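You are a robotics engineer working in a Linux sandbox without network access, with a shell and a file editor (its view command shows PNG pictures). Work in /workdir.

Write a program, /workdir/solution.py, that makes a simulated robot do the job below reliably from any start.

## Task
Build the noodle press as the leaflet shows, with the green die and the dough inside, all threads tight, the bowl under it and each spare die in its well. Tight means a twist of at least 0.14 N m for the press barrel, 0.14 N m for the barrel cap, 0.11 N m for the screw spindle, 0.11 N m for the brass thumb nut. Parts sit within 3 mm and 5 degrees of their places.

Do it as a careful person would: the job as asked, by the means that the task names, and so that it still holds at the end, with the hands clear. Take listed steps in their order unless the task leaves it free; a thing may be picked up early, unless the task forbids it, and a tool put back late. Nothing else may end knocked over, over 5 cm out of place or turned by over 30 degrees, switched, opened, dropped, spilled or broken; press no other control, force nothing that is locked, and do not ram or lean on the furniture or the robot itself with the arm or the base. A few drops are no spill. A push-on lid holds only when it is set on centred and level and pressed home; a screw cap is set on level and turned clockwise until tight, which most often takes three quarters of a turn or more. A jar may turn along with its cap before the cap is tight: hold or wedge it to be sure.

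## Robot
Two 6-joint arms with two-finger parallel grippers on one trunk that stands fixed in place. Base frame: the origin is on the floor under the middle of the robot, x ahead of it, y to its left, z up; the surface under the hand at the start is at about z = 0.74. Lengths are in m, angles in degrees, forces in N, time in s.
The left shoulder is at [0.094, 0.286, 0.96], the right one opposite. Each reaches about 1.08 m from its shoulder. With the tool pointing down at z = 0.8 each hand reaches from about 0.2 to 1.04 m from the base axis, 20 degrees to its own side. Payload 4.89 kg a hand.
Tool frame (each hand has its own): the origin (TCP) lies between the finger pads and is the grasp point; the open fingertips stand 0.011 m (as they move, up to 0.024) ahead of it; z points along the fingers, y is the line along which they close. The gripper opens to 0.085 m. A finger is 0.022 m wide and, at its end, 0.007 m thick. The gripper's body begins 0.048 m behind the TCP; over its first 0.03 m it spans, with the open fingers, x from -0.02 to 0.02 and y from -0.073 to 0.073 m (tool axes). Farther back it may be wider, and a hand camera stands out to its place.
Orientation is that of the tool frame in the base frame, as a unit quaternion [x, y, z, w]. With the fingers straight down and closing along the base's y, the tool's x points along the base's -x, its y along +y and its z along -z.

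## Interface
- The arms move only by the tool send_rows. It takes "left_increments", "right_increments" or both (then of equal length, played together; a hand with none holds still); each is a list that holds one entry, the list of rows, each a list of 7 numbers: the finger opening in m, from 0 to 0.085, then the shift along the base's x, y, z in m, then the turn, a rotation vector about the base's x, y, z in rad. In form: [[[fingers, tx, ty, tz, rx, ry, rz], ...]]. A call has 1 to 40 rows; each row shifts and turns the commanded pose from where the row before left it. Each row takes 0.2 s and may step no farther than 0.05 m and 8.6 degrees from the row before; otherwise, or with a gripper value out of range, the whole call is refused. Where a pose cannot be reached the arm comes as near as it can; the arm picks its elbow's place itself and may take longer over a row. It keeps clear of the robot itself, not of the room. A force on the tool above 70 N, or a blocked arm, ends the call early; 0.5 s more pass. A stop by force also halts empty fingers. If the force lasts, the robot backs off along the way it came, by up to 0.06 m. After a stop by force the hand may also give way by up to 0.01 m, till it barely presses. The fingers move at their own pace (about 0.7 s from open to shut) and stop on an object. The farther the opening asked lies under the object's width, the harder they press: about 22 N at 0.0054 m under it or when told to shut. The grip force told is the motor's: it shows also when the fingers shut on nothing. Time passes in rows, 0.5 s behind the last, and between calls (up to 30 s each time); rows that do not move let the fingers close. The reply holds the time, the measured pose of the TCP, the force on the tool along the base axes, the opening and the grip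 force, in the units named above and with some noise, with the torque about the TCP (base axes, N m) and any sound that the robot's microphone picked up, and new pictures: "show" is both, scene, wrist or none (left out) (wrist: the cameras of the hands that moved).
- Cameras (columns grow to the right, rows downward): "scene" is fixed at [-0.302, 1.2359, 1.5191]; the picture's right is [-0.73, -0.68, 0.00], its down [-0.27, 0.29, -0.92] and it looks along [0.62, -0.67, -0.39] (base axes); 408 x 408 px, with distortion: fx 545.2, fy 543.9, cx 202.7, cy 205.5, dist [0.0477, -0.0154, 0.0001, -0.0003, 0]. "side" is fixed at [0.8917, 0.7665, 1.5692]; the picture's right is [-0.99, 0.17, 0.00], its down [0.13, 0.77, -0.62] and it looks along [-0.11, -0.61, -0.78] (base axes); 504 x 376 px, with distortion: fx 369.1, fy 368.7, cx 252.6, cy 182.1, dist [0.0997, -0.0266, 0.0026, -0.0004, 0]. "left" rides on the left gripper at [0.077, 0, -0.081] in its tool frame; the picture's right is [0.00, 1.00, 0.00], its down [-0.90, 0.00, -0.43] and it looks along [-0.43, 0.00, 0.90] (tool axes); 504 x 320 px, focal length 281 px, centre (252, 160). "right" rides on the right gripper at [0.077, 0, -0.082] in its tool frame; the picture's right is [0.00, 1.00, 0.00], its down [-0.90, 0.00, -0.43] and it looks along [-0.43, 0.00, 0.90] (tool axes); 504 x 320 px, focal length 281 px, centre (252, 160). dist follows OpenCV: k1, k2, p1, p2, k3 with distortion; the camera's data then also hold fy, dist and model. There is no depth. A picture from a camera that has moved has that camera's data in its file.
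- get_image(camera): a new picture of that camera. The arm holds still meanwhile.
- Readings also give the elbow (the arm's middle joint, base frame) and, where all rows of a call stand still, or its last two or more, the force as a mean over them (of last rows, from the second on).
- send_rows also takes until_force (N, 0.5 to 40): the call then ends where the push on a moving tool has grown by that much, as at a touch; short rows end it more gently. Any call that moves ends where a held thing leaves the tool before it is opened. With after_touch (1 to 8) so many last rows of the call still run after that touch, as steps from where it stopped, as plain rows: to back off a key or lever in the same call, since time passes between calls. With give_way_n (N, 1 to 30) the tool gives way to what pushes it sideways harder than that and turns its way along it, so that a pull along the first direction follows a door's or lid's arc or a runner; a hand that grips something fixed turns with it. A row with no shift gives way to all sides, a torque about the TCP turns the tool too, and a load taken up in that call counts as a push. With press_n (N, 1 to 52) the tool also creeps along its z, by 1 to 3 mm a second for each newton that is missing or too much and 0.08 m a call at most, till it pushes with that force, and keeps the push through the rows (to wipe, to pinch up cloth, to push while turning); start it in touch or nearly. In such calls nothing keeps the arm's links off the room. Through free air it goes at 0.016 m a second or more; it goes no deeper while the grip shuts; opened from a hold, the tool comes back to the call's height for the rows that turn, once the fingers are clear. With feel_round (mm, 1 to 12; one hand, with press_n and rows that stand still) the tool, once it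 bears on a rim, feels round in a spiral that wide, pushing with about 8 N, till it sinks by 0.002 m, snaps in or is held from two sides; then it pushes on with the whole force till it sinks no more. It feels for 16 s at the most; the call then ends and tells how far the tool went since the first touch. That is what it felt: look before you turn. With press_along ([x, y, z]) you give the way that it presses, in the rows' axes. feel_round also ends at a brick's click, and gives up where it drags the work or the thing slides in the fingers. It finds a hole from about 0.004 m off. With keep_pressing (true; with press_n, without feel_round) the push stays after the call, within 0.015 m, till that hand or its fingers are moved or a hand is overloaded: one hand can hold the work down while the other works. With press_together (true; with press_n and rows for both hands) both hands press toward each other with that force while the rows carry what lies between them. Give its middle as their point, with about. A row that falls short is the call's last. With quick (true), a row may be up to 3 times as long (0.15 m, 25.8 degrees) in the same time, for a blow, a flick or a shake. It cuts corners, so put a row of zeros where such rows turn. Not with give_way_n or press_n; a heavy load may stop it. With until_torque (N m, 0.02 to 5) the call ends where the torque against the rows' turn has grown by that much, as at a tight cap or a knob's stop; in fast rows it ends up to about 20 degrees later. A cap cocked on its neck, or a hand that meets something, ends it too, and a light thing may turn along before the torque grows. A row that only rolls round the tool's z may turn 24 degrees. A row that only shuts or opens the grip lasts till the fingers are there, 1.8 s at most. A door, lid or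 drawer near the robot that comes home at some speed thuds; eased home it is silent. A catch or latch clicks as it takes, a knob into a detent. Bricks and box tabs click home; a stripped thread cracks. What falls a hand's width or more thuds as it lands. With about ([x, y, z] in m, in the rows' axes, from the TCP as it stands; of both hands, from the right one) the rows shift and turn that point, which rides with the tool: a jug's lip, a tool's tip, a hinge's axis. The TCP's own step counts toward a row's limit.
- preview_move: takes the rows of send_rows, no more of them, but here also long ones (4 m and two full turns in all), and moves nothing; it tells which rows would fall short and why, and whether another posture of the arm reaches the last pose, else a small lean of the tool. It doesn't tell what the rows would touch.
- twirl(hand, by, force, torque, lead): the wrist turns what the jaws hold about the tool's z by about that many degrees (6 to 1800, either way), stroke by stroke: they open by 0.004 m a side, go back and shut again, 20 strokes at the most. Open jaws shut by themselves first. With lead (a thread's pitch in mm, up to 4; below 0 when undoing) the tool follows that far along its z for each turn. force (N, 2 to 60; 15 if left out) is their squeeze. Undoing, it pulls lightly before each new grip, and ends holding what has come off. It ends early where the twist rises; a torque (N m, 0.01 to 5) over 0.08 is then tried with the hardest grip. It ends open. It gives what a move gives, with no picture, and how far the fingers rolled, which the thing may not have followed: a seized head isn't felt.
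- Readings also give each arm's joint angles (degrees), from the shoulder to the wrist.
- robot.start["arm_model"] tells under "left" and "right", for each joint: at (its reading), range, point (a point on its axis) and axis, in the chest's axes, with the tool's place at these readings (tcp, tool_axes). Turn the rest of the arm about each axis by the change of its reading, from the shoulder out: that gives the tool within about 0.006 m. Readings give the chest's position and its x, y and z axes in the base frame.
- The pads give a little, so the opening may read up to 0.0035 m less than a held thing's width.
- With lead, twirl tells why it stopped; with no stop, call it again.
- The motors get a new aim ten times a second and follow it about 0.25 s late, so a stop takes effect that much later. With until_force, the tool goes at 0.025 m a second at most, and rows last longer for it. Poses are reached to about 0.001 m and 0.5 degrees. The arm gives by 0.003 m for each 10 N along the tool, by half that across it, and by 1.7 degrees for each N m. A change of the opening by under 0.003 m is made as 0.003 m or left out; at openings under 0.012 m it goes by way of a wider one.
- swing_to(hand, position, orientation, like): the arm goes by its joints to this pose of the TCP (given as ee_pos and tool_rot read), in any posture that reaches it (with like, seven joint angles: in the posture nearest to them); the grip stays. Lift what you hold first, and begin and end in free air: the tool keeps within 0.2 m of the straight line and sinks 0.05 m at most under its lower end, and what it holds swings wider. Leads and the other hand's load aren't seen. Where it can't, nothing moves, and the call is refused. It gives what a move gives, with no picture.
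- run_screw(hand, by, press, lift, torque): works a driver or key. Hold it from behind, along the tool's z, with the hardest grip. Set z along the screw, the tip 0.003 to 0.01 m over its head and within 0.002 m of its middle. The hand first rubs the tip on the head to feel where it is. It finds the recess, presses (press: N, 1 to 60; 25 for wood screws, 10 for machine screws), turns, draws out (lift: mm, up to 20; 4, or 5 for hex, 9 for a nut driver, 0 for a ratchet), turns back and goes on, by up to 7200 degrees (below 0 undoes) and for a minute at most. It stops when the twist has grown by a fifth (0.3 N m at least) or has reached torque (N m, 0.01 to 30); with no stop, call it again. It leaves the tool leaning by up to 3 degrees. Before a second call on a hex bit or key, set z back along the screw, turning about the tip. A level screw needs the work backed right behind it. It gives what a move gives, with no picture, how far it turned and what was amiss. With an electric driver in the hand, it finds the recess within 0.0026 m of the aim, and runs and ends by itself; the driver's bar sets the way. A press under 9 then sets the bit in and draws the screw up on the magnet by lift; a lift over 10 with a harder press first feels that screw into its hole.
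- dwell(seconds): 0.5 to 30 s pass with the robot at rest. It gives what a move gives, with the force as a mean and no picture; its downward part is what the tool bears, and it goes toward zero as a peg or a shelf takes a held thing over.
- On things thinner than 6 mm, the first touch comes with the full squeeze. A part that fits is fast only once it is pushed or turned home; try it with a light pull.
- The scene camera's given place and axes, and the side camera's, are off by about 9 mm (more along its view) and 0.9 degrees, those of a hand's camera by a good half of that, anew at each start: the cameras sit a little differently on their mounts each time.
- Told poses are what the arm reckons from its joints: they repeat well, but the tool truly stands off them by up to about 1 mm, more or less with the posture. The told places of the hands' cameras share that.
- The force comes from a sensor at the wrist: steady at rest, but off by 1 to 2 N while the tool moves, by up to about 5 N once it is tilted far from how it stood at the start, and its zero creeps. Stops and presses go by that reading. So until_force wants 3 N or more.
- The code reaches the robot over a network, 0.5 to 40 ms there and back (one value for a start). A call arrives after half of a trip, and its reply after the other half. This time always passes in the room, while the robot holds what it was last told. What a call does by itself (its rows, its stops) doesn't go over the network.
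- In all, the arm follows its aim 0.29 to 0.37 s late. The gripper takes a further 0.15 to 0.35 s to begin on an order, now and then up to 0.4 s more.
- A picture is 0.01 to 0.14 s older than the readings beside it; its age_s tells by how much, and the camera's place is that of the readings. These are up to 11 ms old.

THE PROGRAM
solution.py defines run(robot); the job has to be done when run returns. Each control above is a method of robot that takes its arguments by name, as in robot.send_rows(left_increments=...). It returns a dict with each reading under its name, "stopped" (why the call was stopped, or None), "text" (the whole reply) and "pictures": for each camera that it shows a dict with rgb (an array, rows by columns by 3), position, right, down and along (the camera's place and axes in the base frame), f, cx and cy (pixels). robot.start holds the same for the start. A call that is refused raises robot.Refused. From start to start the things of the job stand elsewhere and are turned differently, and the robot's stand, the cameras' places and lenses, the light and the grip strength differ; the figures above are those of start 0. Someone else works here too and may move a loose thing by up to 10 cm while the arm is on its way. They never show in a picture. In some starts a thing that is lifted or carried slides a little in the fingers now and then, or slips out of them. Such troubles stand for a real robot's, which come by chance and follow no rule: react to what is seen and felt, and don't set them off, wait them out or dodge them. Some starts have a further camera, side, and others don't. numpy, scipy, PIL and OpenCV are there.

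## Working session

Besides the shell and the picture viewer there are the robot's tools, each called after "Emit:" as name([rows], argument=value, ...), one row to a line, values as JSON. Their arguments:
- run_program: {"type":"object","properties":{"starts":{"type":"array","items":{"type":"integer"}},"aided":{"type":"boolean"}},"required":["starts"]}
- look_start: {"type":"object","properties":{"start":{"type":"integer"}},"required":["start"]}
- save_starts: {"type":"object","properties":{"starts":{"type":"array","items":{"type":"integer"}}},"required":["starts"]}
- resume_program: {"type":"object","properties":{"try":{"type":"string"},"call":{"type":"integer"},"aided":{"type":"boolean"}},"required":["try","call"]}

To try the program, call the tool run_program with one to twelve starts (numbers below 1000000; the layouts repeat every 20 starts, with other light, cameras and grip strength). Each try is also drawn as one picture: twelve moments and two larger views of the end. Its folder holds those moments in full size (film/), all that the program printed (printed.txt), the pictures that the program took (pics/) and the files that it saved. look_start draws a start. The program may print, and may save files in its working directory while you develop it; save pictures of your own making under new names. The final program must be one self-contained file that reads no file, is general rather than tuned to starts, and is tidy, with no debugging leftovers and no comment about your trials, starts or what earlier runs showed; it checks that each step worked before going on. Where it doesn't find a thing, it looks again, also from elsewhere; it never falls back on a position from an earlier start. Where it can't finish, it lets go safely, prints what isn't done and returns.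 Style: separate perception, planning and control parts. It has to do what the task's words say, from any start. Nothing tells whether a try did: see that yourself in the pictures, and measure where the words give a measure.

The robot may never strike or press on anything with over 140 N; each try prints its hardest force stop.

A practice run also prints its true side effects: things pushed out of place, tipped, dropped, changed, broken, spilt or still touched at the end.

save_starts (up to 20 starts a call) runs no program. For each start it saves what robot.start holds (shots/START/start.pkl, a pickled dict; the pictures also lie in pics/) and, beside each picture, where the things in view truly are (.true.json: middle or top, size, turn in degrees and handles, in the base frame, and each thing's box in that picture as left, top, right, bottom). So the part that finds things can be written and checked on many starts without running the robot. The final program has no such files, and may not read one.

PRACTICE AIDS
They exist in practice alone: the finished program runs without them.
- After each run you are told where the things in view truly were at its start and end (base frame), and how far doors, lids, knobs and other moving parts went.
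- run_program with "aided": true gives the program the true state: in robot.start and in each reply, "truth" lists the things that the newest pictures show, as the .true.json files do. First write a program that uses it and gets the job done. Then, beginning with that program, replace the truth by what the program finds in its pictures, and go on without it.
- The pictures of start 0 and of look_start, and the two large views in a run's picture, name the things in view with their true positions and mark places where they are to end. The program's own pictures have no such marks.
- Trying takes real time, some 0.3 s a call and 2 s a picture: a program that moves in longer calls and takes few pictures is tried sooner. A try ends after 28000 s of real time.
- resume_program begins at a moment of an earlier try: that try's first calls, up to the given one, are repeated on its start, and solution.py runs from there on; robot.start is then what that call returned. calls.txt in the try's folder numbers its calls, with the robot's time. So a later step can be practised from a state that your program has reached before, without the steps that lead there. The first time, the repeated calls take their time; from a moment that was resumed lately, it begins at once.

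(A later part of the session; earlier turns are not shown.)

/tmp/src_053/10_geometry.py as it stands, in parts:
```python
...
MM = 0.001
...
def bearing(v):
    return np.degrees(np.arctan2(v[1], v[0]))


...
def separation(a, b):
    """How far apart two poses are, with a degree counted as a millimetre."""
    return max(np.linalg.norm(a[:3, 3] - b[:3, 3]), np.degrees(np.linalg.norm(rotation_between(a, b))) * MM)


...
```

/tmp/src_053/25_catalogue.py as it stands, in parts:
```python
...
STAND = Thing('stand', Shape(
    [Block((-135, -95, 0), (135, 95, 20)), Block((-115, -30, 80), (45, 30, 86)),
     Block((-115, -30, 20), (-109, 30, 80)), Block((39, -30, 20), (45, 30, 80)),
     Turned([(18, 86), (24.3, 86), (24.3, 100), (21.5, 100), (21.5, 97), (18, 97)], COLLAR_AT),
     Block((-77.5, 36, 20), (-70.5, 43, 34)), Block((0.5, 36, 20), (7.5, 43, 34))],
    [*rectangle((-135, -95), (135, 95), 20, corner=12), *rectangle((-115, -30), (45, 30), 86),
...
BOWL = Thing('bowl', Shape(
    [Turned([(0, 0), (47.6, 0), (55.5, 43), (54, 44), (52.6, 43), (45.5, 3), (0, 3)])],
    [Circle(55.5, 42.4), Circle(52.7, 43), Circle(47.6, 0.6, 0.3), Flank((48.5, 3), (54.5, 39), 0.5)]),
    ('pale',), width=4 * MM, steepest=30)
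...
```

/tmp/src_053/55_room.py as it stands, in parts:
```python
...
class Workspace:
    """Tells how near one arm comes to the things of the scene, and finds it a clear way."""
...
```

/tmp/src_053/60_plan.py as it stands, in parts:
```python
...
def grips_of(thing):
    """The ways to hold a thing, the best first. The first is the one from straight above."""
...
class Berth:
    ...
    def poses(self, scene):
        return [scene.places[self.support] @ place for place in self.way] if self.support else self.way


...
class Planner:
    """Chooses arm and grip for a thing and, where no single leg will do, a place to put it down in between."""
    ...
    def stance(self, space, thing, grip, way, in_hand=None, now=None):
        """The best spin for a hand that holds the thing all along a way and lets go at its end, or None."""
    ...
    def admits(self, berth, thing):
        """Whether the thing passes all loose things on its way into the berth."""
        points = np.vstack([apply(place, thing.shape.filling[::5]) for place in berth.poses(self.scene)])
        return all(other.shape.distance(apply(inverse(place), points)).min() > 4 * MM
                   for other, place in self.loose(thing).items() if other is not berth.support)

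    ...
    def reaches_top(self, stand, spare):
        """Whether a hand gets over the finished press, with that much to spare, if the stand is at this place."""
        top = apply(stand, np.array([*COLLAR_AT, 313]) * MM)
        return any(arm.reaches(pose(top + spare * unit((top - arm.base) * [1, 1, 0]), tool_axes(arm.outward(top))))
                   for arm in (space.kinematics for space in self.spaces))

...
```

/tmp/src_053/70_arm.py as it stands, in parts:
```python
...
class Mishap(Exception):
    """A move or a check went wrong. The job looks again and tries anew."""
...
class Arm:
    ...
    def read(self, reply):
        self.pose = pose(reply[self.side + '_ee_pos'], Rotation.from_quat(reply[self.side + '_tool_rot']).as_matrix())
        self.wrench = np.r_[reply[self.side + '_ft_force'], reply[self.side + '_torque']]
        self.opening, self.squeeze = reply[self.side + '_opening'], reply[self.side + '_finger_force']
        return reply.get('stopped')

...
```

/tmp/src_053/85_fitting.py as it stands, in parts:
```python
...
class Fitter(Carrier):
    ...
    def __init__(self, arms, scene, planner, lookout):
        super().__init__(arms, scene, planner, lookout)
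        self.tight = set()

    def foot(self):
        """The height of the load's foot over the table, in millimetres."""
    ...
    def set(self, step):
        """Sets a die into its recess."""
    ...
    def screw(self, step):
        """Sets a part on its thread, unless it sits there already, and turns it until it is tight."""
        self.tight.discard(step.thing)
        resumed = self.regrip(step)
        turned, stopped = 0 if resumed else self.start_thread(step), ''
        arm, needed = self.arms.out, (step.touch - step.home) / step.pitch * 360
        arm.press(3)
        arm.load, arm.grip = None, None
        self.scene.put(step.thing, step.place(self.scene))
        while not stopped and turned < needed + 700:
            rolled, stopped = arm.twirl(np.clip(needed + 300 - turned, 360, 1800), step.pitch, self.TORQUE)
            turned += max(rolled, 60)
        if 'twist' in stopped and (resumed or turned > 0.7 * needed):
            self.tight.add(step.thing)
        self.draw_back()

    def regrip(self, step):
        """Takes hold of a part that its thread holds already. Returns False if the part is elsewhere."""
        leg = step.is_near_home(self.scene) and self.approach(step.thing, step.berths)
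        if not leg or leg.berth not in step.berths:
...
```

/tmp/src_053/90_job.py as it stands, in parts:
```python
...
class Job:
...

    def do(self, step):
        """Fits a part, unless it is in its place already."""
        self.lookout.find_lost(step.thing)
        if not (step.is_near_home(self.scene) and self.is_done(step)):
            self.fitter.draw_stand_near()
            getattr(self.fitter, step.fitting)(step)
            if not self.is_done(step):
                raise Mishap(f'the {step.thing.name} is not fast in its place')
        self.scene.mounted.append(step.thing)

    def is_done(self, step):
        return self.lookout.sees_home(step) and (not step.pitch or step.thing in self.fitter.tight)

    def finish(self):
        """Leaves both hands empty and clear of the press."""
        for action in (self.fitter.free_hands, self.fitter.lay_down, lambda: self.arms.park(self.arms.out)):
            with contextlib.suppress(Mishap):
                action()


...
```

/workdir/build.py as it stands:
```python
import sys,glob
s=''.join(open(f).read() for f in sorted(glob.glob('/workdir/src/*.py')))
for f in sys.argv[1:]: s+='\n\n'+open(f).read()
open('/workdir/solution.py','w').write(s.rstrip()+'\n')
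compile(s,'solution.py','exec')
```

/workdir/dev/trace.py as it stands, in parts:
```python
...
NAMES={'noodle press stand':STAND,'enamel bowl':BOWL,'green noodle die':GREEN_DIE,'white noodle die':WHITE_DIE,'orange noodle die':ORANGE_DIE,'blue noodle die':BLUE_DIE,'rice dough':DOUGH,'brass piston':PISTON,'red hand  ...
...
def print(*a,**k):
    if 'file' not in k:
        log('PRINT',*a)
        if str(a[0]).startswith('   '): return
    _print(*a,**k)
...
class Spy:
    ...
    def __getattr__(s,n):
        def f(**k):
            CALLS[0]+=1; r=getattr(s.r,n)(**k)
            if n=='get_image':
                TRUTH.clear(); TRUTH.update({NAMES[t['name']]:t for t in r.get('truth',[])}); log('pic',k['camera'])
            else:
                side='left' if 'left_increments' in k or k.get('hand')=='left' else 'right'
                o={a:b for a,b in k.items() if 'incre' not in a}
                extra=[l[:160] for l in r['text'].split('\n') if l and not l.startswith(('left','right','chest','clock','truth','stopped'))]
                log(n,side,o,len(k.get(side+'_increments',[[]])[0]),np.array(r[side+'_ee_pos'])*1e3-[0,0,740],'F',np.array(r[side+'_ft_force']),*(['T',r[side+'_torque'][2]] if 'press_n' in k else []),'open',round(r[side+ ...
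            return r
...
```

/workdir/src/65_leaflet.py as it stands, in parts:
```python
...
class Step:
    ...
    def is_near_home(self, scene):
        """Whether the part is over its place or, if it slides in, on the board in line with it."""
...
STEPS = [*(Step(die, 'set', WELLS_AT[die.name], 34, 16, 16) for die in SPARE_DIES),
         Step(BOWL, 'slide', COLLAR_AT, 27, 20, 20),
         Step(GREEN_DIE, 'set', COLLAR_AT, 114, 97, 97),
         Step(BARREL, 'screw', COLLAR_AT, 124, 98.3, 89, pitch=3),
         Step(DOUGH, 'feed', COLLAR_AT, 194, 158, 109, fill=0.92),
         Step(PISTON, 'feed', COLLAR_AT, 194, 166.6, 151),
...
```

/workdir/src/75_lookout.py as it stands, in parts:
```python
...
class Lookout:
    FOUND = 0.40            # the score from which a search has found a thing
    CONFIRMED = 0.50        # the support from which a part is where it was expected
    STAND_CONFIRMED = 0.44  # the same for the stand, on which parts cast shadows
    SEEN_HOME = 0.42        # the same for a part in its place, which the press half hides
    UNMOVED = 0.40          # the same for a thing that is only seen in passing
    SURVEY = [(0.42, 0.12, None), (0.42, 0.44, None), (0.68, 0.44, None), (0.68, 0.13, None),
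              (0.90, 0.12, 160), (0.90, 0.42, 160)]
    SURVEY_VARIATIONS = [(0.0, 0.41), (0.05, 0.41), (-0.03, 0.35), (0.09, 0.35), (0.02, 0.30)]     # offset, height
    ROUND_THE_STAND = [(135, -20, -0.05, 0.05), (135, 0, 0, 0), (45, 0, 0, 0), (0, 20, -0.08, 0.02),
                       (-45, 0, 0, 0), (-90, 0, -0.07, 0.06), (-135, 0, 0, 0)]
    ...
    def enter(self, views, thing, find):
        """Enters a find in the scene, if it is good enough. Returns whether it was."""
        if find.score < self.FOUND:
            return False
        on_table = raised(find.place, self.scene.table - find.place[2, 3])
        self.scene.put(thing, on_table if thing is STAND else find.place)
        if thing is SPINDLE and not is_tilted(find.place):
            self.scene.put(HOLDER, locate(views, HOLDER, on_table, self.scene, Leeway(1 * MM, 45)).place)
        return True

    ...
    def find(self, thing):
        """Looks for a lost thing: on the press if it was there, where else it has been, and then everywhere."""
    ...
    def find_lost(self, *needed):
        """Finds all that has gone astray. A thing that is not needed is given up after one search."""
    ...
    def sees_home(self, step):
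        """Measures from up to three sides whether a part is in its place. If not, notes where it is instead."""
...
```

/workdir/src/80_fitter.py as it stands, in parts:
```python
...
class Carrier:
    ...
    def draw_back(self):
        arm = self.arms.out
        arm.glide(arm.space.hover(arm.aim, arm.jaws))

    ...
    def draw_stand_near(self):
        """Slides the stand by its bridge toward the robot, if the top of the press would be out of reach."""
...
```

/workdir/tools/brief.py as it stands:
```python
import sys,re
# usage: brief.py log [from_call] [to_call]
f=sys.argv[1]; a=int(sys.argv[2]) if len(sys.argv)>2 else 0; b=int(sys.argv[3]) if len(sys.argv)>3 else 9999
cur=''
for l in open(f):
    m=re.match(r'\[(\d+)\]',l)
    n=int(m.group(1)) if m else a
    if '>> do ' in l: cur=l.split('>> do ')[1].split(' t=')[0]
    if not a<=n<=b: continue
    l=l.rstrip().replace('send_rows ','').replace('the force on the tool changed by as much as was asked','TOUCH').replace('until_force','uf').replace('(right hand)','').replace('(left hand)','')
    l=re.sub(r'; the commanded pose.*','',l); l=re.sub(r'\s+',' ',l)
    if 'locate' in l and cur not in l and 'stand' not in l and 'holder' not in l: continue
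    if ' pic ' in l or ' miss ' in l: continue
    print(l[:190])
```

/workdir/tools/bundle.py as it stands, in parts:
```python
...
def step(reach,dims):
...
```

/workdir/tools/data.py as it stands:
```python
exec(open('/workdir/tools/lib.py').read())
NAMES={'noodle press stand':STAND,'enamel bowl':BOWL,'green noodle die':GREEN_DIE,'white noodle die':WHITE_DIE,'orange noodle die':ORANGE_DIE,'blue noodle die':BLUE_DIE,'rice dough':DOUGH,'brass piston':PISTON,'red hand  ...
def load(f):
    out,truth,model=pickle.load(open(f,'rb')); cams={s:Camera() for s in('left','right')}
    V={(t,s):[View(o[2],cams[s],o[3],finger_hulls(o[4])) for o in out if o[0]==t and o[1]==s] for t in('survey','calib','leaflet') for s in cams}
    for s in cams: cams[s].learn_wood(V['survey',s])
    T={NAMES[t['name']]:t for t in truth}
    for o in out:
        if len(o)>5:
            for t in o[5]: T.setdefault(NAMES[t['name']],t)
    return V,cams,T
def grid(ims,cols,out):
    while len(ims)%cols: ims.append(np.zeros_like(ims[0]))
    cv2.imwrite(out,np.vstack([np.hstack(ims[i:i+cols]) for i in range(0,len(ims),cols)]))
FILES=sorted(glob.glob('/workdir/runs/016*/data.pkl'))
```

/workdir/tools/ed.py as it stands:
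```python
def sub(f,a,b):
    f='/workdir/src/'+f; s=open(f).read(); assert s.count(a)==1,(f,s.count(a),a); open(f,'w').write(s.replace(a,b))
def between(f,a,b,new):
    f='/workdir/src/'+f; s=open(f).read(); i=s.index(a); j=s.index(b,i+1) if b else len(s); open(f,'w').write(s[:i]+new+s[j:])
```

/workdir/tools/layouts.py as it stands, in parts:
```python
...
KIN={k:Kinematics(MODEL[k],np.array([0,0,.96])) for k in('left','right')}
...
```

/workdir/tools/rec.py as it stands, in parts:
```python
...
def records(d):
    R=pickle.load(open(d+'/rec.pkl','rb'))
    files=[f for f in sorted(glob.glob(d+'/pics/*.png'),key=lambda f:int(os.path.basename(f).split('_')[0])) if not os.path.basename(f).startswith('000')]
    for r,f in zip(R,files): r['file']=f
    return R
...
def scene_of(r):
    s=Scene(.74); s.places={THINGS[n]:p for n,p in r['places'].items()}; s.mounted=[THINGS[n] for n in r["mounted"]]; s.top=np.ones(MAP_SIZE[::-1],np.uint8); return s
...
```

```bash
cd /workdir; python3 - <<'E'
exec(open('/workdir/tools/ed.py').read())
sub('85_fitting.py','''        self.tight = set()

''','''        self.fast = set()   # the parts that the hand has felt go home

    def fit(self, step):
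        self.fast.discard(step.thing)
        self.draw_stand_near()
        getattr(self, step.fitting)(step)
        self.fast.add(step.thing)

''')
sub('85_fitting.py','''        self.tight.discard(step.thing)
''','')
sub('85_fitting.py','''        if 'twist' in stopped and (resumed or turned > 0.7 * needed):
            self.tight.add(step.thing)
        self.draw_back()
''','''        self.draw_back()
        if not ('twist' in stopped and (resumed or turned > 0.7 * needed)):
            self.lookout.sees_home(step)
            raise Mishap(f'the {step.thing.name} did not come tight')
''')
between('90_job.py','''    def do(self, step):''','''    def finish(self):''','''    def do(self, step):
        """Fits a part, unless it is in its place already. Only one inside the barrel is taken on sight alone."""
        self.lookout.find_lost(step.thing)
        settled = step.thing in self.fitter.fast or step.fitting == 'feed'
        if not (settled and step.is_near_home(self.scene) and self.lookout.sees_home(step)):
            self.fitter.fit(step)
            if not self.lookout.sees_home(step):
                raise Mishap(f'the {step.thing.name} is not seen in its place')
        self.scene.mounted.append(step.thing)

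''')
sub('75_lookout.py','''    CONFIRMED = 0.50 ''','''    FOUND_AGAIN = 0.20      # the same for one that it finds just where it was known to be
    CONFIRMED = 0.50 ''')
sub('75_lookout.py','''        if find.score < self.FOUND:
            return False
''','''        known = self.scene.places.get(thing)
        unmoved = known is not None and find.place is not None and separation(known, find.place) < 3 * MM
        if find.score < (self.FOUND_AGAIN if unmoved else self.FOUND):
            return False
''')
E
sed -n 28,45p src/90_job.py; cat tools/ed.py; sed -i "s/TRUTH.update({NAMES\[t\['name'\]\]:t for t in r.get('truth',\[\])})/TRUTH.update({NAMES[t['name']]:t for t in r.get('truth',[]) if t['name'] in NAMES})/" dev/trace.py; grep -c "in NAMES})" dev/trace.py; grep -n "t-shirt\|pic " runs/055_start249/log.txt | tail -3;  python3 tools/brief.py runs/055_start249/log.txt | tail -22 | cut -c1-150 | head -12
```

```text
            try:
                self.fitter.free_hands()
                if attempt % 3 == 2:
                    self.scene.doubt_stand()
                return action(*arguments)
            except Mishap as mishap:
                print(f'Trouble: {mishap}')
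                with contextlib.suppress(Mishap):
                    self.fitter.recover(mishap)
        raise Mishap('the trouble persists')

    def do(self, step):
        """Fits a part, unless it is in its place already. Only one inside the barrel is taken on sight alone."""
        self.lookout.find_lost(step.thing)
        settled = step.thing in self.fitter.fast or step.fitting == 'feed'
        if not (settled and step.is_near_home(self.scene) and self.lookout.sees_home(step)):
            self.fitter.fit(step)
            if not self.lookout.sees_home(step):
def sub(f,a,b):
    f='/workdir/src/'+f; s=open(f).read(); assert s.count(a)==1,(f,s.count(a),a); open(f,'w').write(s.replace(a,b))
def between(f,a,b,new):
    f='/workdir/src/'+f; s=open(f).read(); i=s.index(a); j=s.index(b,i+1) if b else len(s); open(f,'w').write(s[:i]+new+s[j:])
1
2240:[1112] pic left
2289:KeyError: 'folded teal t-shirt'
2291:[1114] PRINT Giving up: 'folded teal t-shirt'
 return f(self,*a,**k)
 File "solution.py", line 1927, in finds_about
 close = self.views_of(middle, 0.14 + 2.2 * thing.shape.radius, 30, (0, 120, -120))
 File "solution.py", line 1941, in views_of
 return [arm.picture(past_load=True) for yaw in yaws if (arm := self.face(point, distance, slant, yaw))]
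 ~~~~~~~~~~~^^^^^^^^^^^^^^^^
 File "solution.py", line 2495, in picture
 v=_picture(arm,**k); sc=arm.space.scene
 File "solution.py", line 1636, in picture
 picture = self.call('get_image', camera=self.side)['pictures'][self.side]
 ~~~~~~~~~^^^^^^^^^^^^^^^^^^^^^^^^^^^^^^^
 File "solution.py", line 1630, in call
```

```bash
cd /workdir; python3 build.py dev/trace.py; python3 -c "import ast;ast.parse(open('/workdir/solution.py').read())"; grep -n "tight" src/*.py
```

```text
src/85_fitting.py:5:    TORQUE = 0.26           # with room to spare over the twist that counts as tight
src/85_fitting.py:81:        """Sets a part on its thread, unless it sits there already, and turns it until it is tight."""
src/85_fitting.py:94:            raise Mishap(f'the {step.thing.name} did not come tight')
```

Emit:
run_program(starts=[257,258,259,260,261,262,263,264,265,266,267,268], aided=true)

```text
start 257: the program ran to its end; ended at 1772 s after 532 calls; force stops 0; side effects: none; picture: runs/056_start257/film.png
truly, at the start (base frame, m): noodle press stand middle [0.803, 0.015, 0.79], turned -84.0 degrees; enamel bowl middle [0.719, 0.262, 0.762], turned -91.0 degrees; green noodle die middle [0.893, -0.333, 0.746], turned 68.0 degrees; white noodle die middle [0.597, -0.173, 0.746], turned 157.0 degrees; orange noodle die middle [0.836, -0.195, 0.746], turned -5.0 degrees; blue noodle die middle [0.625, 0.029, 0.746], turned 91.0 degrees; rice dough middle [0.979, 0.159, 0.761], turned 151.0 degrees; brass piston middle [0.612, 0.185, 0.754], turned -73.0 degrees; red hand wheel middle [0.702, -0.426, 0.746], turned 18.0 degrees; press barrel middle [0.868, 0.222, 0.767], turned -23.0 degrees; barrel cap middle [0.628, 0.397, 0.754], turned 41.0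 degrees; screw spindle middle [0.738, -0.289, 0.752], turned -130.0 degrees; brass thumb nut middle [0.597, -0.287, 0.749], turned 150.0 degrees; green saucer middle [0.82, 0.35, 0.743], turned -90.0 degrees; spindle holder middle [0.685, -0.19, 0.755], turned -90.0 degrees
truly, at the end (base frame, m): noodle press stand middle [0.803, 0.015, 0.79], turned -84.0 degrees; enamel bowl middle [0.8, 0.05, 0.782], turned -129.0 degrees; green noodle die middle [0.801, 0.05, 0.843], turned 74.0 degrees; white noodle die middle [0.754, -0.088, 0.762], turned 163.0 degrees; orange noodle die middle [0.814, -0.082, 0.762], turned 61.0 degrees; blue noodle die middle [0.873, -0.076, 0.762], turned 51.0 degrees; rice dough middle [0.8, 0.049, 0.87], turned 158.0 degrees; brass piston middle [0.8, 0.05, 0.905], turned -65.0 degrees; red hand wheel middle [0.8, 0.05, 0.994], turned 126.0 degrees; press barrel middle [0.8, 0.05, 0.875], turned 121.0 degrees; barrel cap middle [0.8, 0.05, 0.923], turned 138.0 degrees; screw spindle middle [0.8, 0.05, 0.967], turned -55.0 degrees; brass thumb nut middle [0.8, 0.05, 1.009], turned -114.0 degrees
Trouble: the spindle is not where it seems to be
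Trouble: the spindle is not where it seems to be
The noodle press is built.
calls 532 s 1679

start 258: the program ran to its end; ended at 932 s after 252 calls; force stops 0; side effects: none; picture: runs/056_start258/film.png
truly, at the start (base frame, m): noodle press stand middle [0.761, -0.069, 0.79], turned 90.0 degrees; enamel bowl middle [0.445, 0.168, 0.762], turned -177.0 degrees; green noodle die middle [0.722, -0.326, 0.746], turned -97.0 degrees; white noodle die middle [0.735, -0.497, 0.746], turned 166.0 degrees; orange noodle die middle [0.847, -0.328, 0.746], turned -16.0 degrees; blue noodle die middle [0.601, -0.207, 0.746], turned -61.0 degrees; rice dough middle [0.617, 0.145, 0.761], turned 142.0 degrees; brass piston middle [0.95, 0.146, 0.754], turned -76.0 degrees; red hand wheel middle [0.542, -0.532, 0.746], turned -4.0 degrees; press barrel middle [0.977, 0.026, 0.767], turned 115.0 degrees; barrel cap middle [0.542, 0.015, 0.754], turned -73.0 degrees; screw spindle middle [0.521, -0.329, 0.752], turned 142.0 degrees; brass thumb nut middle [0.611, -0.068, 0.749], turned 67.0 degrees; spindle holder middle [0.635, -0.34, 0.755], turned -90.0 degrees; green saucer middle [0.77, 0.2, 0.743], turned -90.0 degrees
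truly, at the end (base frame, m): noodle press stand middle [0.789, -0.02, 0.79], turned 89.0 degrees; enamel bowl middle [0.445, 0.168, 0.762], turned -177.0 degrees; green noodle die middle [0.722, -0.326, 0.746], turned -97.0 degrees; white noodle die middle [0.851, 0.076, 0.762], turned -135.0 degrees; orange noodle die middle [0.791, 0.078, 0.762], turned 46.0 degrees; blue noodle die middle [0.731, 0.079, 0.762], turned -92.0 degrees; rice dough middle [0.617, 0.145, 0.761], turned 142.0 degrees; brass piston middle [0.95, 0.146, 0.754], turned -76.0 degrees; red hand wheel middle [0.542, -0.532, 0.746], turned -4.0 degrees; press barrel middle [0.599, -0.198, 0.767], turned 142.0 degrees; barrel cap middle [0.542, 0.015, 0.754], turned -73.0 degrees; screw spindle middle [0.521, -0.329, 0.752], turned 142.0 degrees; brass thumb nut middle [0.611, -0.068, 0.749], turned 67.0 degrees
Trouble: there is no way to bring the bowl to its place
Trouble: there is no way to bring the bowl to its place
Trouble: there is no way to bring the bowl to its place
Trouble: there is no way to bring the bowl to its place
Trouble: there is no way to bring the bowl to its place
Trouble: there is no way to bring the bowl to its place
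Trouble: there is no way to bring the bowl to its place
Trouble: there is no way to bring the bowl to its place
Trouble: there is no way to bring the bowl to its place
Trouble: there is no way to bring the bowl to its place
Trouble: there is no way to bring the bowl to its place
Trouble: there is no way to bring the bowl to its place
Giving up: the trouble persists
Not done: bowl, green die, barrel, dough, piston, cap, spindle, wheel, thumb nut
calls 252 s 1085

start 259: the program ran to its end; ended at 1154 s after 365 calls; force stops 0; side effects: none; picture: runs/056_start259/film.png
truly, at the start (base frame, m): noodle press stand middle [0.742, -0.017, 0.79], turned -93.0 degrees; enamel bowl middle [0.506, -0.035, 0.762], turned 164.0 degrees; green noodle die middle [0.582, -0.158, 0.746], turned 164.0 degrees; white noodle die middle [0.738, -0.216, 0.746], turned -141.0 degrees; orange noodle die middle [0.826, -0.237, 0.746], turned 121.0 degrees; blue noodle die middle [0.509, -0.155, 0.746], turned -178.0 degrees; rice dough middle [0.852, 0.278, 0.761], turned 122.0 degrees; brass piston middle [0.495, 0.283, 0.754], turned 11.0 degrees; red hand wheel middle [0.569, -0.368, 0.746], turned 180.0 degrees; press barrel middle [0.58, 0.426, 0.767], turned 149.0 degrees; barrel cap middle [0.581, 0.112, 0.754], turned 161.0 degrees; screw spindle middle [0.475, -0.249, 0.752], turned -167.0 degrees; brass thumb nut middle [0.745, -0.349, 0.749], turned -79.0 degrees; spindle holder middle [0.585, -0.24, 0.755], turned -90.0 degrees; green saucer middle [0.72, 0.3, 0.743], turned -90.0 degrees; leaflet middle [1.004, -0.302, 0.873], turned -87.0 degrees
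truly, at the end (base frame, m): noodle press stand middle [0.739, -0.017, 0.79], turned -94.0 degrees; enamel bowl middle [0.742, 0.018, 0.782], turned 103.0 degrees; green noodle die middle [0.741, 0.017, 0.843], turned 160.0 degrees; white noodle die middle [0.673, -0.112, 0.762], turned -144.0 degrees; orange noodle die middle [0.733, -0.115, 0.762], turned 178.0 degrees; blue noodle die middle [0.792, -0.119, 0.762], turned -179.0 degrees; rice dough middle [0.742, 0.017, 0.87], turned 118.0 degrees; brass piston middle [0.741, 0.018, 0.905], turned 12.0 degrees; red hand wheel middle [0.741, 0.017, 0.994], turned -75.0 degrees; press barrel middle [0.741, 0.018, 0.875], turned 100.0 degrees; barrel cap middle [0.741, 0.018, 0.923], turned -113.0 degrees; screw spindle middle [0.741, 0.018, 0.967], turned -77.0 degrees; brass thumb nut middle [0.741, 0.018, 1.009], turned 10.0 degrees
Trouble: the fingers missed the white die
The noodle press is built.
calls 365 s 1140

start 260: the program ran to its end; ended at 1151 s after 371 calls; force stops 0; side effects: none; picture: runs/056_start260/film.png
truly, at the start (base frame, m): noodle press stand middle [0.796, 0.075, 0.79], turned -93.0 degrees; enamel bowl middle [0.629, 0.3, 0.762], turned 79.0 degrees; green noodle die middle [0.876, -0.244, 0.746], turned -134.0 degrees; white noodle die middle [0.888, -0.166, 0.746], turned -67.0 degrees; orange noodle die middle [0.794, -0.318, 0.746], turned 126.0 degrees; blue noodle die middle [0.584, -0.095, 0.746], turned 77.0 degrees; rice dough middle [0.892, 0.263, 0.761], turned 29.0 degrees; brass piston middle [0.954, 0.395, 0.754], turned 16.0 degrees; red hand wheel middle [0.61, -0.263, 0.746], turned -163.0 degrees; press barrel middle [0.984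, 0.213, 0.767], turned 138.0 degrees; barrel cap middle [0.756, 0.519, 0.754], turned 171.0 degrees; screw spindle middle [0.829, -0.416, 0.752], turned -52.0 degrees; brass thumb nut middle [0.594, 0.075, 0.749], turned 170.0 degrees; spindle holder middle [0.685, -0.14, 0.755], turned -90.0 degrees; green saucer middle [0.82, 0.4, 0.743], turned -90.0 degrees
truly, at the end (base frame, m): noodle press stand middle [0.795, 0.075, 0.79], turned -94.0 degrees; enamel bowl middle [0.798, 0.11, 0.782], turned 106.0 degrees; green noodle die middle [0.796, 0.11, 0.843], turned -138.0 degrees; white noodle die middle [0.729, -0.019, 0.762], turned -69.0 degrees; orange noodle die middle [0.79, -0.022, 0.762], turned -178.0 degrees; blue noodle die middle [0.85, -0.026, 0.762], turned 43.0 degrees; rice dough middle [0.797, 0.11, 0.87], turned 23.0 degrees; brass piston middle [0.797, 0.11, 0.905], turned 10.0 degrees; red hand wheel middle [0.797, 0.11, 0.994], turned -87.0 degrees; press barrel middle [0.797, 0.11, 0.875], turned 86.0 degrees; barrel cap middle [0.797, 0.11, 0.923], turned -105.0 degrees; screw spindle middle [0.797, 0.11, 0.967], turned 93.0 degrees; brass thumb nut middle [0.797, 0.11, 1.009], turned -104.0 degrees
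The noodle press is built.
calls 371 s 1048

start 261: the program ran to its end; ended at 1248 s after 403 calls; force stops 0; side effects: none; picture: runs/056_start261/film.png
truly, at the start (base frame, m): noodle press stand middle [0.675, 0.059, 0.79], turned -89.0 degrees; enamel bowl middle [0.469, 0.354, 0.762], turned -32.0 degrees; green noodle die middle [0.85, 0.006, 0.746], turned 102.0 degrees; white noodle die middle [0.467, 0.045, 0.746], turned 79.0 degrees; orange noodle die middle [0.477, -0.068, 0.746], turned 121.0 degrees; blue noodle die middle [0.618, -0.228, 0.746], turned -34.0 degrees; rice dough middle [0.801, 0.236, 0.761], turned -177.0 degrees; brass piston middle [0.513, 0.116, 0.754], turned 2.0 degrees; red hand wheel middle [0.489, -0.37, 0.746], turned -1.0 degrees; press barrel middle [0.82, 0.339, 0.767], turned -147.0 degrees; barrel cap middle [0.377, 0.075, 0.754], turned -69.0 degrees; screw spindle middle [0.342, -0.126, 0.752], turned 101.0 degrees; brass thumb nut middle [0.675, -0.328, 0.749], turned 18.0 degrees; green saucer middle [0.67, 0.35, 0.743], turned -90.0 degrees; spindle holder middle [0.535, -0.19, 0.755], turned -90.0 degrees; leaflet middle [0.925, -0.269, 0.873], turned -99.0 degrees
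truly, at the end (base frame, m): noodle press stand middle [0.676, 0.059, 0.79], turned -89.0 degrees; enamel bowl middle [0.676, 0.094, 0.782], turned -18.0 degrees; green noodle die middle [0.676, 0.094, 0.843], turned 103.0 degrees; white noodle die middle [0.617, -0.041, 0.762], turned 125.0 degrees; orange noodle die middle [0.677, -0.04, 0.762], turned 153.0 degrees; blue noodle die middle [0.738, -0.038, 0.762], turned -33.0 degrees; rice dough middle [0.676, 0.093, 0.87], turned -179.0 degrees; brass piston middle [0.676, 0.094, 0.905], turned 1.0 degrees; red hand wheel middle [0.675, 0.094, 0.994], turned 107.0 degrees; press barrel middle [0.675, 0.094, 0.875], turned 133.0 degrees; barrel cap middle [0.675, 0.094, 0.923], turned 26.0 degrees; screw spindle middle [0.675, 0.094, 0.967], turned 106.0 degrees; brass thumb nut middle [0.675, 0.094, 1.009], turned 106.0 degrees
Trouble: the cap left the fingers
Trouble: the cap left the fingers
Trouble: the spindle left the fingers
The noodle press is built.
calls 403 s 1167

start 262: the program ran to its end; ended at 1233 s after 410 calls; force stops 0; side effects: none; picture: runs/056_start262/film.png
truly, at the start (base frame, m): noodle press stand middle [0.834, 0.029, 0.79], turned -91.0 degrees; enamel bowl middle [0.695, 0.422, 0.762], turned 3.0 degrees; green noodle die middle [0.831, -0.162, 0.746], turned 155.0 degrees; white noodle die middle [0.663, -0.088, 0.746], turned -147.0 degrees; orange noodle die middle [0.812, -0.272, 0.746], turned -112.0 degrees; blue noodle die middle [0.763, -0.392, 0.746], turned -149.0 degrees; rice dough middle [1.01, 0.155, 0.761], turned -169.0 degrees; brass piston middle [0.87, 0.238, 0.754], turned 57.0 degrees; red hand wheel middle [0.661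, -0.294, 0.746], turned 102.0 degrees; press barrel middle [0.574, 0.139, 0.767], turned 136.0 degrees; barrel cap middle [0.821, 0.488, 0.754], turned 55.0 degrees; screw spindle middle [0.641, -0.413, 0.752], turned -20.0 degrees; brass thumb nut middle [0.905, -0.192, 0.749], turned 145.0 degrees; spindle holder middle [0.685, -0.19, 0.755], turned -90.0 degrees; green saucer middle [0.82, 0.35, 0.743], turned -90.0 degrees
truly, at the end (base frame, m): noodle press stand middle [0.816, 0.029, 0.79], turned -92.0 degrees; enamel bowl middle [0.82, 0.064, 0.782], turned -59.0 degrees; green noodle die middle [0.818, 0.064, 0.843], turned 153.0 degrees; white noodle die middle [0.752, -0.066, 0.762], turned -150.0 degrees; orange noodle die middle [0.812, -0.069, 0.762], turned -55.0 degrees; blue noodle die middle [0.872, -0.07, 0.762], turned -151.0 degrees; rice dough middle [0.819, 0.065, 0.87], turned -174.0 degrees; brass piston middle [0.818, 0.065, 0.905], turned 52.0 degrees; red hand wheel middle [0.818, 0.064, 0.994], turned -12.0 degrees; press barrel middle [0.818, 0.064, 0.875], turned 58.0 degrees; barrel cap middle [0.818, 0.064, 0.923], turned 129.0 degrees; screw spindle middle [0.818, 0.064, 0.967], turned 73.0 degrees; brass thumb nut middle [0.818, 0.064, 1.009], turned -127.0 degrees
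The noodle press is built.
calls 410 s 1129

start 263: the program ran to its end; ended at 1441 s after 387 calls; force stops 0; side effects: none; picture: runs/056_start263/film.png
truly, at the start (base frame, m): noodle press stand middle [0.669, -0.092, 0.79], turned -91.0 degrees; enamel bowl middle [0.338, 0.084, 0.762], turned -38.0 degrees; green noodle die middle [0.771, -0.451, 0.746], turned 59.0 degrees; white noodle die middle [0.486, -0.216, 0.746], turned 88.0 degrees; orange noodle die middle [0.862, -0.013, 0.746], turned 1.0 degrees; blue noodle die middle [0.687, -0.433, 0.746], turned 133.0 degrees; rice dough middle [0.588, 0.216, 0.761], turned -52.0 degrees; brass piston middle [0.466, 0.334, 0.754], turned -1.0 degrees; red hand wheel middle [0.389, -0.466, 0.746], turned -179.0 degrees; press barrel middle [0.751, 0.145, 0.767], turned 99.0 degrees; barrel cap middle [0.499, -0.109, 0.754], turned 4.0 degrees; screw spindle middle [0.349, -0.208, 0.752], turned -156.0 degrees; brass thumb nut middle [0.707, -0.288, 0.749], turned -51.0 degrees; leaflet middle [0.917, -0.36, 0.873], turned -89.0 degrees; spindle holder middle [0.535, -0.29, 0.755], turned -90.0 degrees; green saucer middle [0.67, 0.25, 0.743], turned -90.0 degrees
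truly, at the end (base frame, m): noodle press stand middle [0.669, -0.091, 0.79], turned -91.0 degrees; enamel bowl middle [0.67, -0.056, 0.782], turned 19.0 degrees; green noodle die middle [0.669, -0.057, 0.843], turned 61.0 degrees; white noodle die middle [0.607, -0.189, 0.762], turned 102.0 degrees; orange noodle die middle [0.666, -0.189, 0.762], turned 45.0 degrees; blue noodle die middle [0.726, -0.191, 0.762], turned 132.0 degrees; rice dough middle [0.67, -0.057, 0.87], turned -52.0 degrees; brass piston middle [0.669, -0.056, 0.905], turned -2.0 degrees; red hand wheel middle [0.669, -0.056, 0.994], turned -73.0 degrees; press barrel middle [0.669, -0.056, 0.875], turned -109.0 degrees; barrel cap middle [0.669, -0.056, 0.923], turned 93.0 degrees; screw spindle middle [0.669, -0.056, 0.967], turned -77.0 degrees; brass thumb nut middle [0.669, -0.056, 1.009], turned 38.0 degrees; spindle holder middle [0.535, -0.289, 0.755], turned -90.0 degrees
Trouble: the fingers missed the white die
Trouble: the thumb nut did not come tight
The noodle press is built.
calls 387 s 1383

start 264: the program ran to its end; ended at 1785 s after 693 calls; force stops 0; side effects: none; picture: runs/056_start264/film.png
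truly, at the start (base frame, m): noodle press stand middle [0.717, -0.123, 0.79], turned 179.0 degrees; enamel bowl middle [0.485, 0.18, 0.762], turned 75.0 degrees; green noodle die middle [0.828, -0.39, 0.746], turned -63.0 degrees; white noodle die middle [0.716, -0.425, 0.746], turned 127.0 degrees; orange noodle die middle [0.63, -0.456, 0.746], turned -177.0 degrees; blue noodle die middle [0.522, -0.066, 0.746], turned -37.0 degrees; rice dough middle [0.49, 0.297, 0.761], turned -136.0 degrees; brass piston middle [0.708, 0.328, 0.754], turned -120.0 degrees; red hand wheel middle [0.438, -0.236, 0.746], turned -14.0 degrees; press barrel middle [0.785, 0.094, 0.767], turned -104.0 degrees; barrel cap middle [0.567, 0.047, 0.754], turned 57.0 degrees; screw spindle middle [0.766, -0.3, 0.752], turned -78.0 degrees; brass thumb nut middle [0.662, -0.319, 0.749], turned -30.0 degrees; spindle holder middle [0.585, -0.29, 0.755], turned -90.0 degrees; green saucer middle [0.72, 0.25, 0.743], turned -90.0 degrees; leaflet middle [0.989, -0.321, 0.873], turned -91.0 degrees
truly, at the end (base frame, m): noodle press stand middle [0.716, -0.123, 0.79], turned 178.0 degrees; enamel bowl middle [0.751, -0.126, 0.782], turned 71.0 degrees; green noodle die middle [0.752, -0.124, 0.843], turned -65.0 degrees; white noodle die middle [0.62, -0.061, 0.762], turned 125.0 degrees; orange noodle die middle [0.617, -0.121, 0.762], turned -179.0 degrees; blue noodle die middle [0.616, -0.18, 0.762], turned -39.0 degrees; rice dough middle [0.752, -0.124, 0.87], turned -31.0 degrees; brass piston middle [0.752, -0.124, 0.905], turned -123.0 degrees; red hand wheel middle [0.751, -0.125, 0.994], turned 78.0 degrees; press barrel middle [0.751, -0.124, 0.875], turned -107.0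 degrees; barrel cap middle [0.751, -0.124, 0.923], turned 143.0 degrees; screw spindle middle [0.751, -0.124, 0.967], turned -106.0 degrees; brass thumb nut middle [0.751, -0.124, 1.009], turned 60.0 degrees
Trouble: the dough left the fingers
Trouble: the spindle could not be lined up
Trouble: the fingers missed the thumb nut
The noodle press is built.
calls 693 s 1655

start 265: the program ran to its end; ended at 1186 s after 399 calls; force stops 0; side effects: none; picture: runs/056_start265/film.png
truly, at the start (base frame, m): noodle press stand middle [0.762, 0.089, 0.79], turned -91.0 degrees; enamel bowl middle [0.522, 0.167, 0.762], turned -105.0 degrees; green noodle die middle [0.462, -0.242, 0.746], turned -166.0 degrees; white noodle die middle [0.869, -0.199, 0.746], turned 22.0 degrees; orange noodle die middle [0.781, -0.272, 0.746], turned -23.0 degrees; blue noodle die middle [0.681, -0.424, 0.746], turned -55.0 degrees; rice dough middle [0.926, 0.065, 0.761], turned -113.0 degrees; brass piston middle [0.694, 0.35, 0.754], turned -13.0 degrees; red hand wheel middle [0.567, 0.007, 0.746], turned -20.0 degrees; press barrel middle [0.78, 0.456, 0.767], turned -45.0 degrees; barrel cap middle [0.928, 0.251, 0.754], turned 18.0 degrees; screw spindle middle [0.792, -0.113, 0.752], turned -57.0 degrees; brass thumb nut middle [0.781, -0.2, 0.749], turned 15.0 degrees; spindle holder middle [0.635, -0.19, 0.755], turned -90.0 degrees; green saucer middle [0.77, 0.35, 0.743], turned -90.0 degrees
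truly, at the end (base frame, m): noodle press stand middle [0.762, 0.089, 0.79], turned -91.0 degrees; enamel bowl middle [0.764, 0.124, 0.782], turned -63.0 degrees; green noodle die middle [0.763, 0.124, 0.843], turned -167.0 degrees; white noodle die middle [0.7, -0.009, 0.762], turned 21.0 degrees; orange noodle die middle [0.761, -0.009, 0.762], turned 38.0 degrees; blue noodle die middle [0.82, -0.01, 0.762], turned -55.0 degrees; rice dough middle [0.763, 0.123, 0.87], turned -117.0 degrees; brass piston middle [0.763, 0.124, 0.905], turned -18.0 degrees; red hand wheel middle [0.763, 0.124, 0.994], turned 89.0 degrees; press barrel middle [0.762, 0.124, 0.875], turned -76.0 degrees; barrel cap middle [0.762, 0.124, 0.923], turned 107.0 degrees; screw spindle middle [0.762, 0.124, 0.967], turned 88.0 degrees; brass thumb nut middle [0.762, 0.124, 1.009], turned 104.0 degrees
The noodle press is built.
calls 399 s 1152

start 266: the program ran to its end; ended at 1170 s after 383 calls; force stops 0; side effects: none; picture: runs/056_start266/film.png
truly, at the start (base frame, m): noodle press stand middle [0.723, -0.017, 0.79], turned -89.0 degrees; enamel bowl middle [0.609, 0.193, 0.762], turned -89.0 degrees; green noodle die middle [0.891, 0.001, 0.746], turned -117.0 degrees; white noodle die middle [0.838, -0.221, 0.746], turned -112.0 degrees; orange noodle die middle [0.71, -0.218, 0.746], turned 143.0 degrees; blue noodle die middle [0.551, 0.047, 0.746], turned -30.0 degrees; rice dough middle [0.466, 0.095, 0.761], turned -69.0 degrees; brass piston middle [0.589, 0.317, 0.754], turned -157.0 degrees; red hand wheel middle [0.49, -0.392, 0.746], turned 63.0 degrees; press barrel middle [0.871, 0.172, 0.767], turned -94.0 degrees; barrel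 cap middle [0.422, 0.194, 0.754], turned -168.0 degrees; screw spindle middle [0.468, -0.151, 0.752], turned -67.0 degrees; brass thumb nut middle [0.572, -0.129, 0.749], turned 37.0 degrees; green saucer middle [0.72, 0.3, 0.743], turned -90.0 degrees; spindle holder middle [0.585, -0.24, 0.755], turned -90.0 degrees; leaflet middle [0.991, -0.279, 0.873], turned -92.0 degrees
truly, at the end (base frame, m): noodle press stand middle [0.723, -0.017, 0.79], turned -90.0 degrees; enamel bowl middle [0.723, 0.017, 0.782], turned -44.0 degrees; green noodle die middle [0.723, 0.017, 0.843], turned -115.0 degrees; white noodle die middle [0.665, -0.116, 0.762], turned -112.0 degrees; orange noodle die middle [0.724, -0.116, 0.762], turned -157.0 degrees; blue noodle die middle [0.784, -0.115, 0.762], turned -74.0 degrees; rice dough middle [0.723, 0.016, 0.87], turned -68.0 degrees; brass piston middle [0.723, 0.017, 0.905], turned -165.0 degrees; red hand wheel middle [0.723, 0.018, 0.994], turned 107.0 degrees; press barrel middle [0.723, 0.018, 0.875], turned -104.0 degrees; barrel cap middle [0.723, 0.018, 0.923], turned -76.0 degrees; screw spindle middle [0.723, 0.018, 0.967], turned -75.0 degrees; brass thumb nut middle [0.723, 0.018, 1.009], turned 116.0 degrees
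Trouble: the fingers missed the thumb nut
The noodle press is built.
calls 383 s 1174

start 267: the program ran to its end; ended at 1221 s after 406 calls; force stops 0; side effects: none; picture: runs/056_start267/film.png
truly, at the start (base frame, m): noodle press stand middle [0.697, -0.061, 0.79], turned 14.0 degrees; enamel bowl middle [0.562, 0.152, 0.762], turned -89.0 degrees; green noodle die middle [0.773, -0.375, 0.746], turned -51.0 degrees; white noodle die middle [0.531, -0.229, 0.746], turned -17.0 degrees; orange noodle die middle [0.431, -0.222, 0.746], turned -138.0 degrees; blue noodle die middle [0.731, -0.277, 0.746], turned -44.0 degrees; rice dough middle [1.004, 0.098, 0.761], turned 97.0 degrees; brass piston middle [0.453, 0.082, 0.754], turned -141.0 degrees; red hand wheel middle [0.597, -0.442, 0.746], turned 179.0 degrees; press barrel middle [0.905, 0.36, 0.767], turned 5.0 degrees; barrel cap middle [0.53, 0.329, 0.754], turned -108.0 degrees; screw spindle middle [0.834, -0.285, 0.752], turned 146.0 degrees; brass thumb nut middle [0.706, -0.373, 0.749], turned -81.0 degrees; spindle holder middle [0.635, -0.29, 0.755], turned -90.0 degrees; green saucer middle [0.77, 0.25, 0.743], turned -90.0 degrees
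truly, at the end (base frame, m): noodle press stand middle [0.628, -0.034, 0.79], turned 14.0 degrees; enamel bowl middle [0.594, -0.041, 0.782], turned -92.0 degrees; green noodle die middle [0.594, -0.043, 0.843], turned -56.0 degrees; white noodle die middle [0.738, -0.069, 0.762], turned -17.0 degrees; orange noodle die middle [0.722, -0.011, 0.762], turned -138.0 degrees; blue noodle die middle [0.709, 0.047, 0.762], turned -46.0 degrees; rice dough middle [0.594, -0.043, 0.87], turned 95.0 degrees; brass piston middle [0.594, -0.043, 0.905], turned -135.0 degrees; red hand wheel middle [0.594, -0.043, 0.994], turned -78.0 degrees; press barrel middle [0.594, -0.042, 0.875], turned 99.0 degrees; barrel cap middle [0.594, -0.042, 0.923], turned -19.0 degrees; screw spindle middle [0.594, -0.042, 0.967], turned -77.0 degrees; brass thumb nut middle [0.594, -0.042, 1.009], turned 5.0 degrees
Trouble: the thumb nut left the fingers
The noodle press is built.
calls 406 s 1164

start 268: the program ran to its end; ended at 1490 s after 480 calls; force stops 0; side effects: none; picture: runs/056_start268/film.png
truly, at the start (base frame, m): noodle press stand middle [0.78, 0.002, 0.79], turned -91.0 degrees; enamel bowl middle [0.604, 0.391, 0.762], turned -108.0 degrees; green noodle die middle [0.786, -0.441, 0.746], turned -177.0 degrees; white noodle die middle [0.752, -0.209, 0.746], turned 161.0 degrees; orange noodle die middle [0.618, -0.075, 0.746], turned 26.0 degrees; blue noodle die middle [0.86, -0.365, 0.746], turned 158.0 degrees; rice dough middle [0.762, 0.4, 0.761], turned 101.0 degrees; brass piston middle [0.995, 0.196, 0.754], turned 173.0 degrees; red hand wheel middle [0.604, -0.451, 0.746], turned 137.0 degrees; press barrel middle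 [0.539, 0.035, 0.767], turned -112.0 degrees; barrel cap middle [0.665, 0.211, 0.754], turned -54.0 degrees; screw spindle middle [0.515, -0.102, 0.752], turned -74.0 degrees; brass thumb nut middle [0.828, -0.276, 0.749], turned 74.0 degrees; spindle holder middle [0.635, -0.24, 0.755], turned -90.0 degrees; green saucer middle [0.77, 0.3, 0.743], turned -90.0 degrees; leaflet middle [1.034, -0.262, 0.873], turned -97.0 degrees
truly, at the end (base frame, m): noodle press stand middle [0.78, 0.002, 0.79], turned -92.0 degrees; enamel bowl middle [0.783, 0.037, 0.782], turned -81.0 degrees; green noodle die middle [0.781, 0.038, 0.843], turned -180.0 degrees; white noodle die middle [0.717, -0.094, 0.762], turned 159.0 degrees; orange noodle die middle [0.777, -0.096, 0.762], turned 69.0 degrees; blue noodle die middle [0.837, -0.098, 0.762], turned 156.0 degrees; rice dough middle [0.78, 0.037, 0.87], turned 97.0 degrees; brass piston middle [0.781, 0.037, 0.905], turned 162.0 degrees; red hand wheel middle [0.781, 0.037, 0.994], turned -14.0 degrees; press barrel middle [0.781, 0.037, 0.875], turned -108.0 degrees; barrel cap middle [0.781, 0.037, 0.923], turned 34.0 degrees; screw spindle middle [0.781, 0.037, 0.967], turned 73.0 degrees; brass thumb nut middle [0.781, 0.037, 1.009], turned -108.0 degrees
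Trouble: the piston left the fingers
Trouble: the wheel left the fingers
Trouble: the wheel slid in the fingers
Trouble: the wheel left the fingers
Trouble: the thumb nut slid in the fingers
The noodle press is built.
calls 480 s 1368
```

```bash
cd /workdir; python3 tools/brief.py runs/056_start258/log.txt | grep ">> \|PRINT\|search stand" | cut -c1-130 | sed -n 1,60p | tail -42; cat > /tmp/t3.py <<'E'
exec(open('/workdir/tools/layouts.py').read())
exec(open('/workdir/tools/rec.py').read().split('\n',1)[1])
R=records('/workdir/runs/056_start258'); r=R[-1]; s=scene_of(r); s.top=next(x['top'] for x in R if x['top'] is not None)
P=Planner(s,[Workspace(k,KIN[k],s) for k in KIN])
print({t.name:(p[:2,3],round(bearing(p[:3,0]))) for t,p in s.places.items()})
step=STEPS[3]
for b in step.berths:
    print('admits',P.admits(b,BOWL),b.poses(s)[0][:3,3],[[bool(P.stance(sp,BOWL,g,b.poses(s))) *1 for g in grips_of(BOWL)] for sp in P.spaces])
print('top',P.reaches_top(s.places[STAND],4*MM))
E
python3 /tmp/t3.py
```

```text
[126] >> take white die t=244
[131] >> hover_over t=251
[137] >> let_go t=265
[139] >> sees_home white die t=269
[140] >> do bowl t=269
[140] >> make_room bowl t=326
[142] >> take barrel t=347
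[147] >> put_down t=352
[147] >> hover_over t=352
[153] >> let_go t=365
[155] >> make_room bowl t=386
[155] PRINT Trouble: there is no way to bring the bowl to its place
[155] >> recover t=386
[155] >> do bowl t=386
[155] >> find bowl t=386
[163] >> make_room bowl t=443
[163] PRINT Trouble: there is no way to bring the bowl to its place
[163] >> recover t=443
[163] >> do bowl t=443
[163] >> find stand t=443
[165] search stand score 0.70 [789.4 -19.7 739.9] err[ 0.4 0.3 -0.1] tilt 0/0
[165] >> find bowl t=459
[173] >> make_room bowl t=526
[173] PRINT Trouble: there is no way to bring the bowl to its place
[173] >> recover t=526
[173] >> do bowl t=526
[173] >> find bowl t=526
[181] >> make_room bowl t=571
[181] PRINT Trouble: there is no way to bring the bowl to its place
[181] >> recover t=571
[181] >> do bowl t=571
[181] >> find bowl t=571
[189] >> make_room bowl t=619
[189] PRINT Trouble: there is no way to bring the bowl to its place
[189] >> recover t=619
[189] >> do bowl t=619
[189] >> find stand t=619
[191] search stand score 0.69 [789.2 -19.6 739.9] err[ 0.2 0.4 -0.1] tilt 0/0
[191] >> find bowl t=633
[199] >> make_room bowl t=671
[199] PRINT Trouble: there is no way to bring the bowl to its place
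[199] >> recover t=671
{'stand': (array([ 0.789, -0.02 ]), 89), 'leaflet': (array([ 0.934, -0.294]), -81), 'wheel': (array([ 0.542, -0.531]), -4), 'saucer': (array([0.77, 0.2 ]), 0), 'barrel': (array([ 0.646, -0.2  ]), 0), 'cap': (array([0.542, 0.015]), 0), 'green die': (array([ 0.722, -0.326]), 0), 'orange die': (array([0.791, 0.078]), 89), 'blue die': (array([0.731, 0.079]), 89), 'white die': (array([0.851, 0.077]), 89), 'dough': (array([0.617, 0.146]), 0), 'spindle': (array([ 0.529, -0.284]), -101), 'piston': (array([0.95 , 0.146]), 0), 'thumb nut': (array([ 0.611, -0.068]), 0), 'spindle holder': (array([ 0.635, -0.339]), 0), 'bowl': (array([0.445, 0.168]), 0)}
admits False [ 0.882 -0.056  0.797] [[0, 0, 0, 0, 0, 0, 0, 0, 0, 0], [1, 0, 0, 0, 0, 0, 0, 0, 0, 0]]
admits False [ 0.882 -0.056  0.797] [[0, 0, 1, 1, 0, 0, 0, 0, 0, 0], [1, 0, 0, 0, 1, 1, 0, 0, 0, 0]]
admits False [ 0.882 -0.056  0.797] [[0, 0, 1, 1, 0, 0, 1, 1, 0, 0], [1, 0, 0, 0, 1, 1, 0, 0, 0, 0]]
admits False [ 0.882 -0.056  0.797] [[1, 1, 1, 1, 0, 0, 1, 1, 0, 0], [1, 0, 1, 1, 1, 1, 0, 0, 1, 1]]
top True
```

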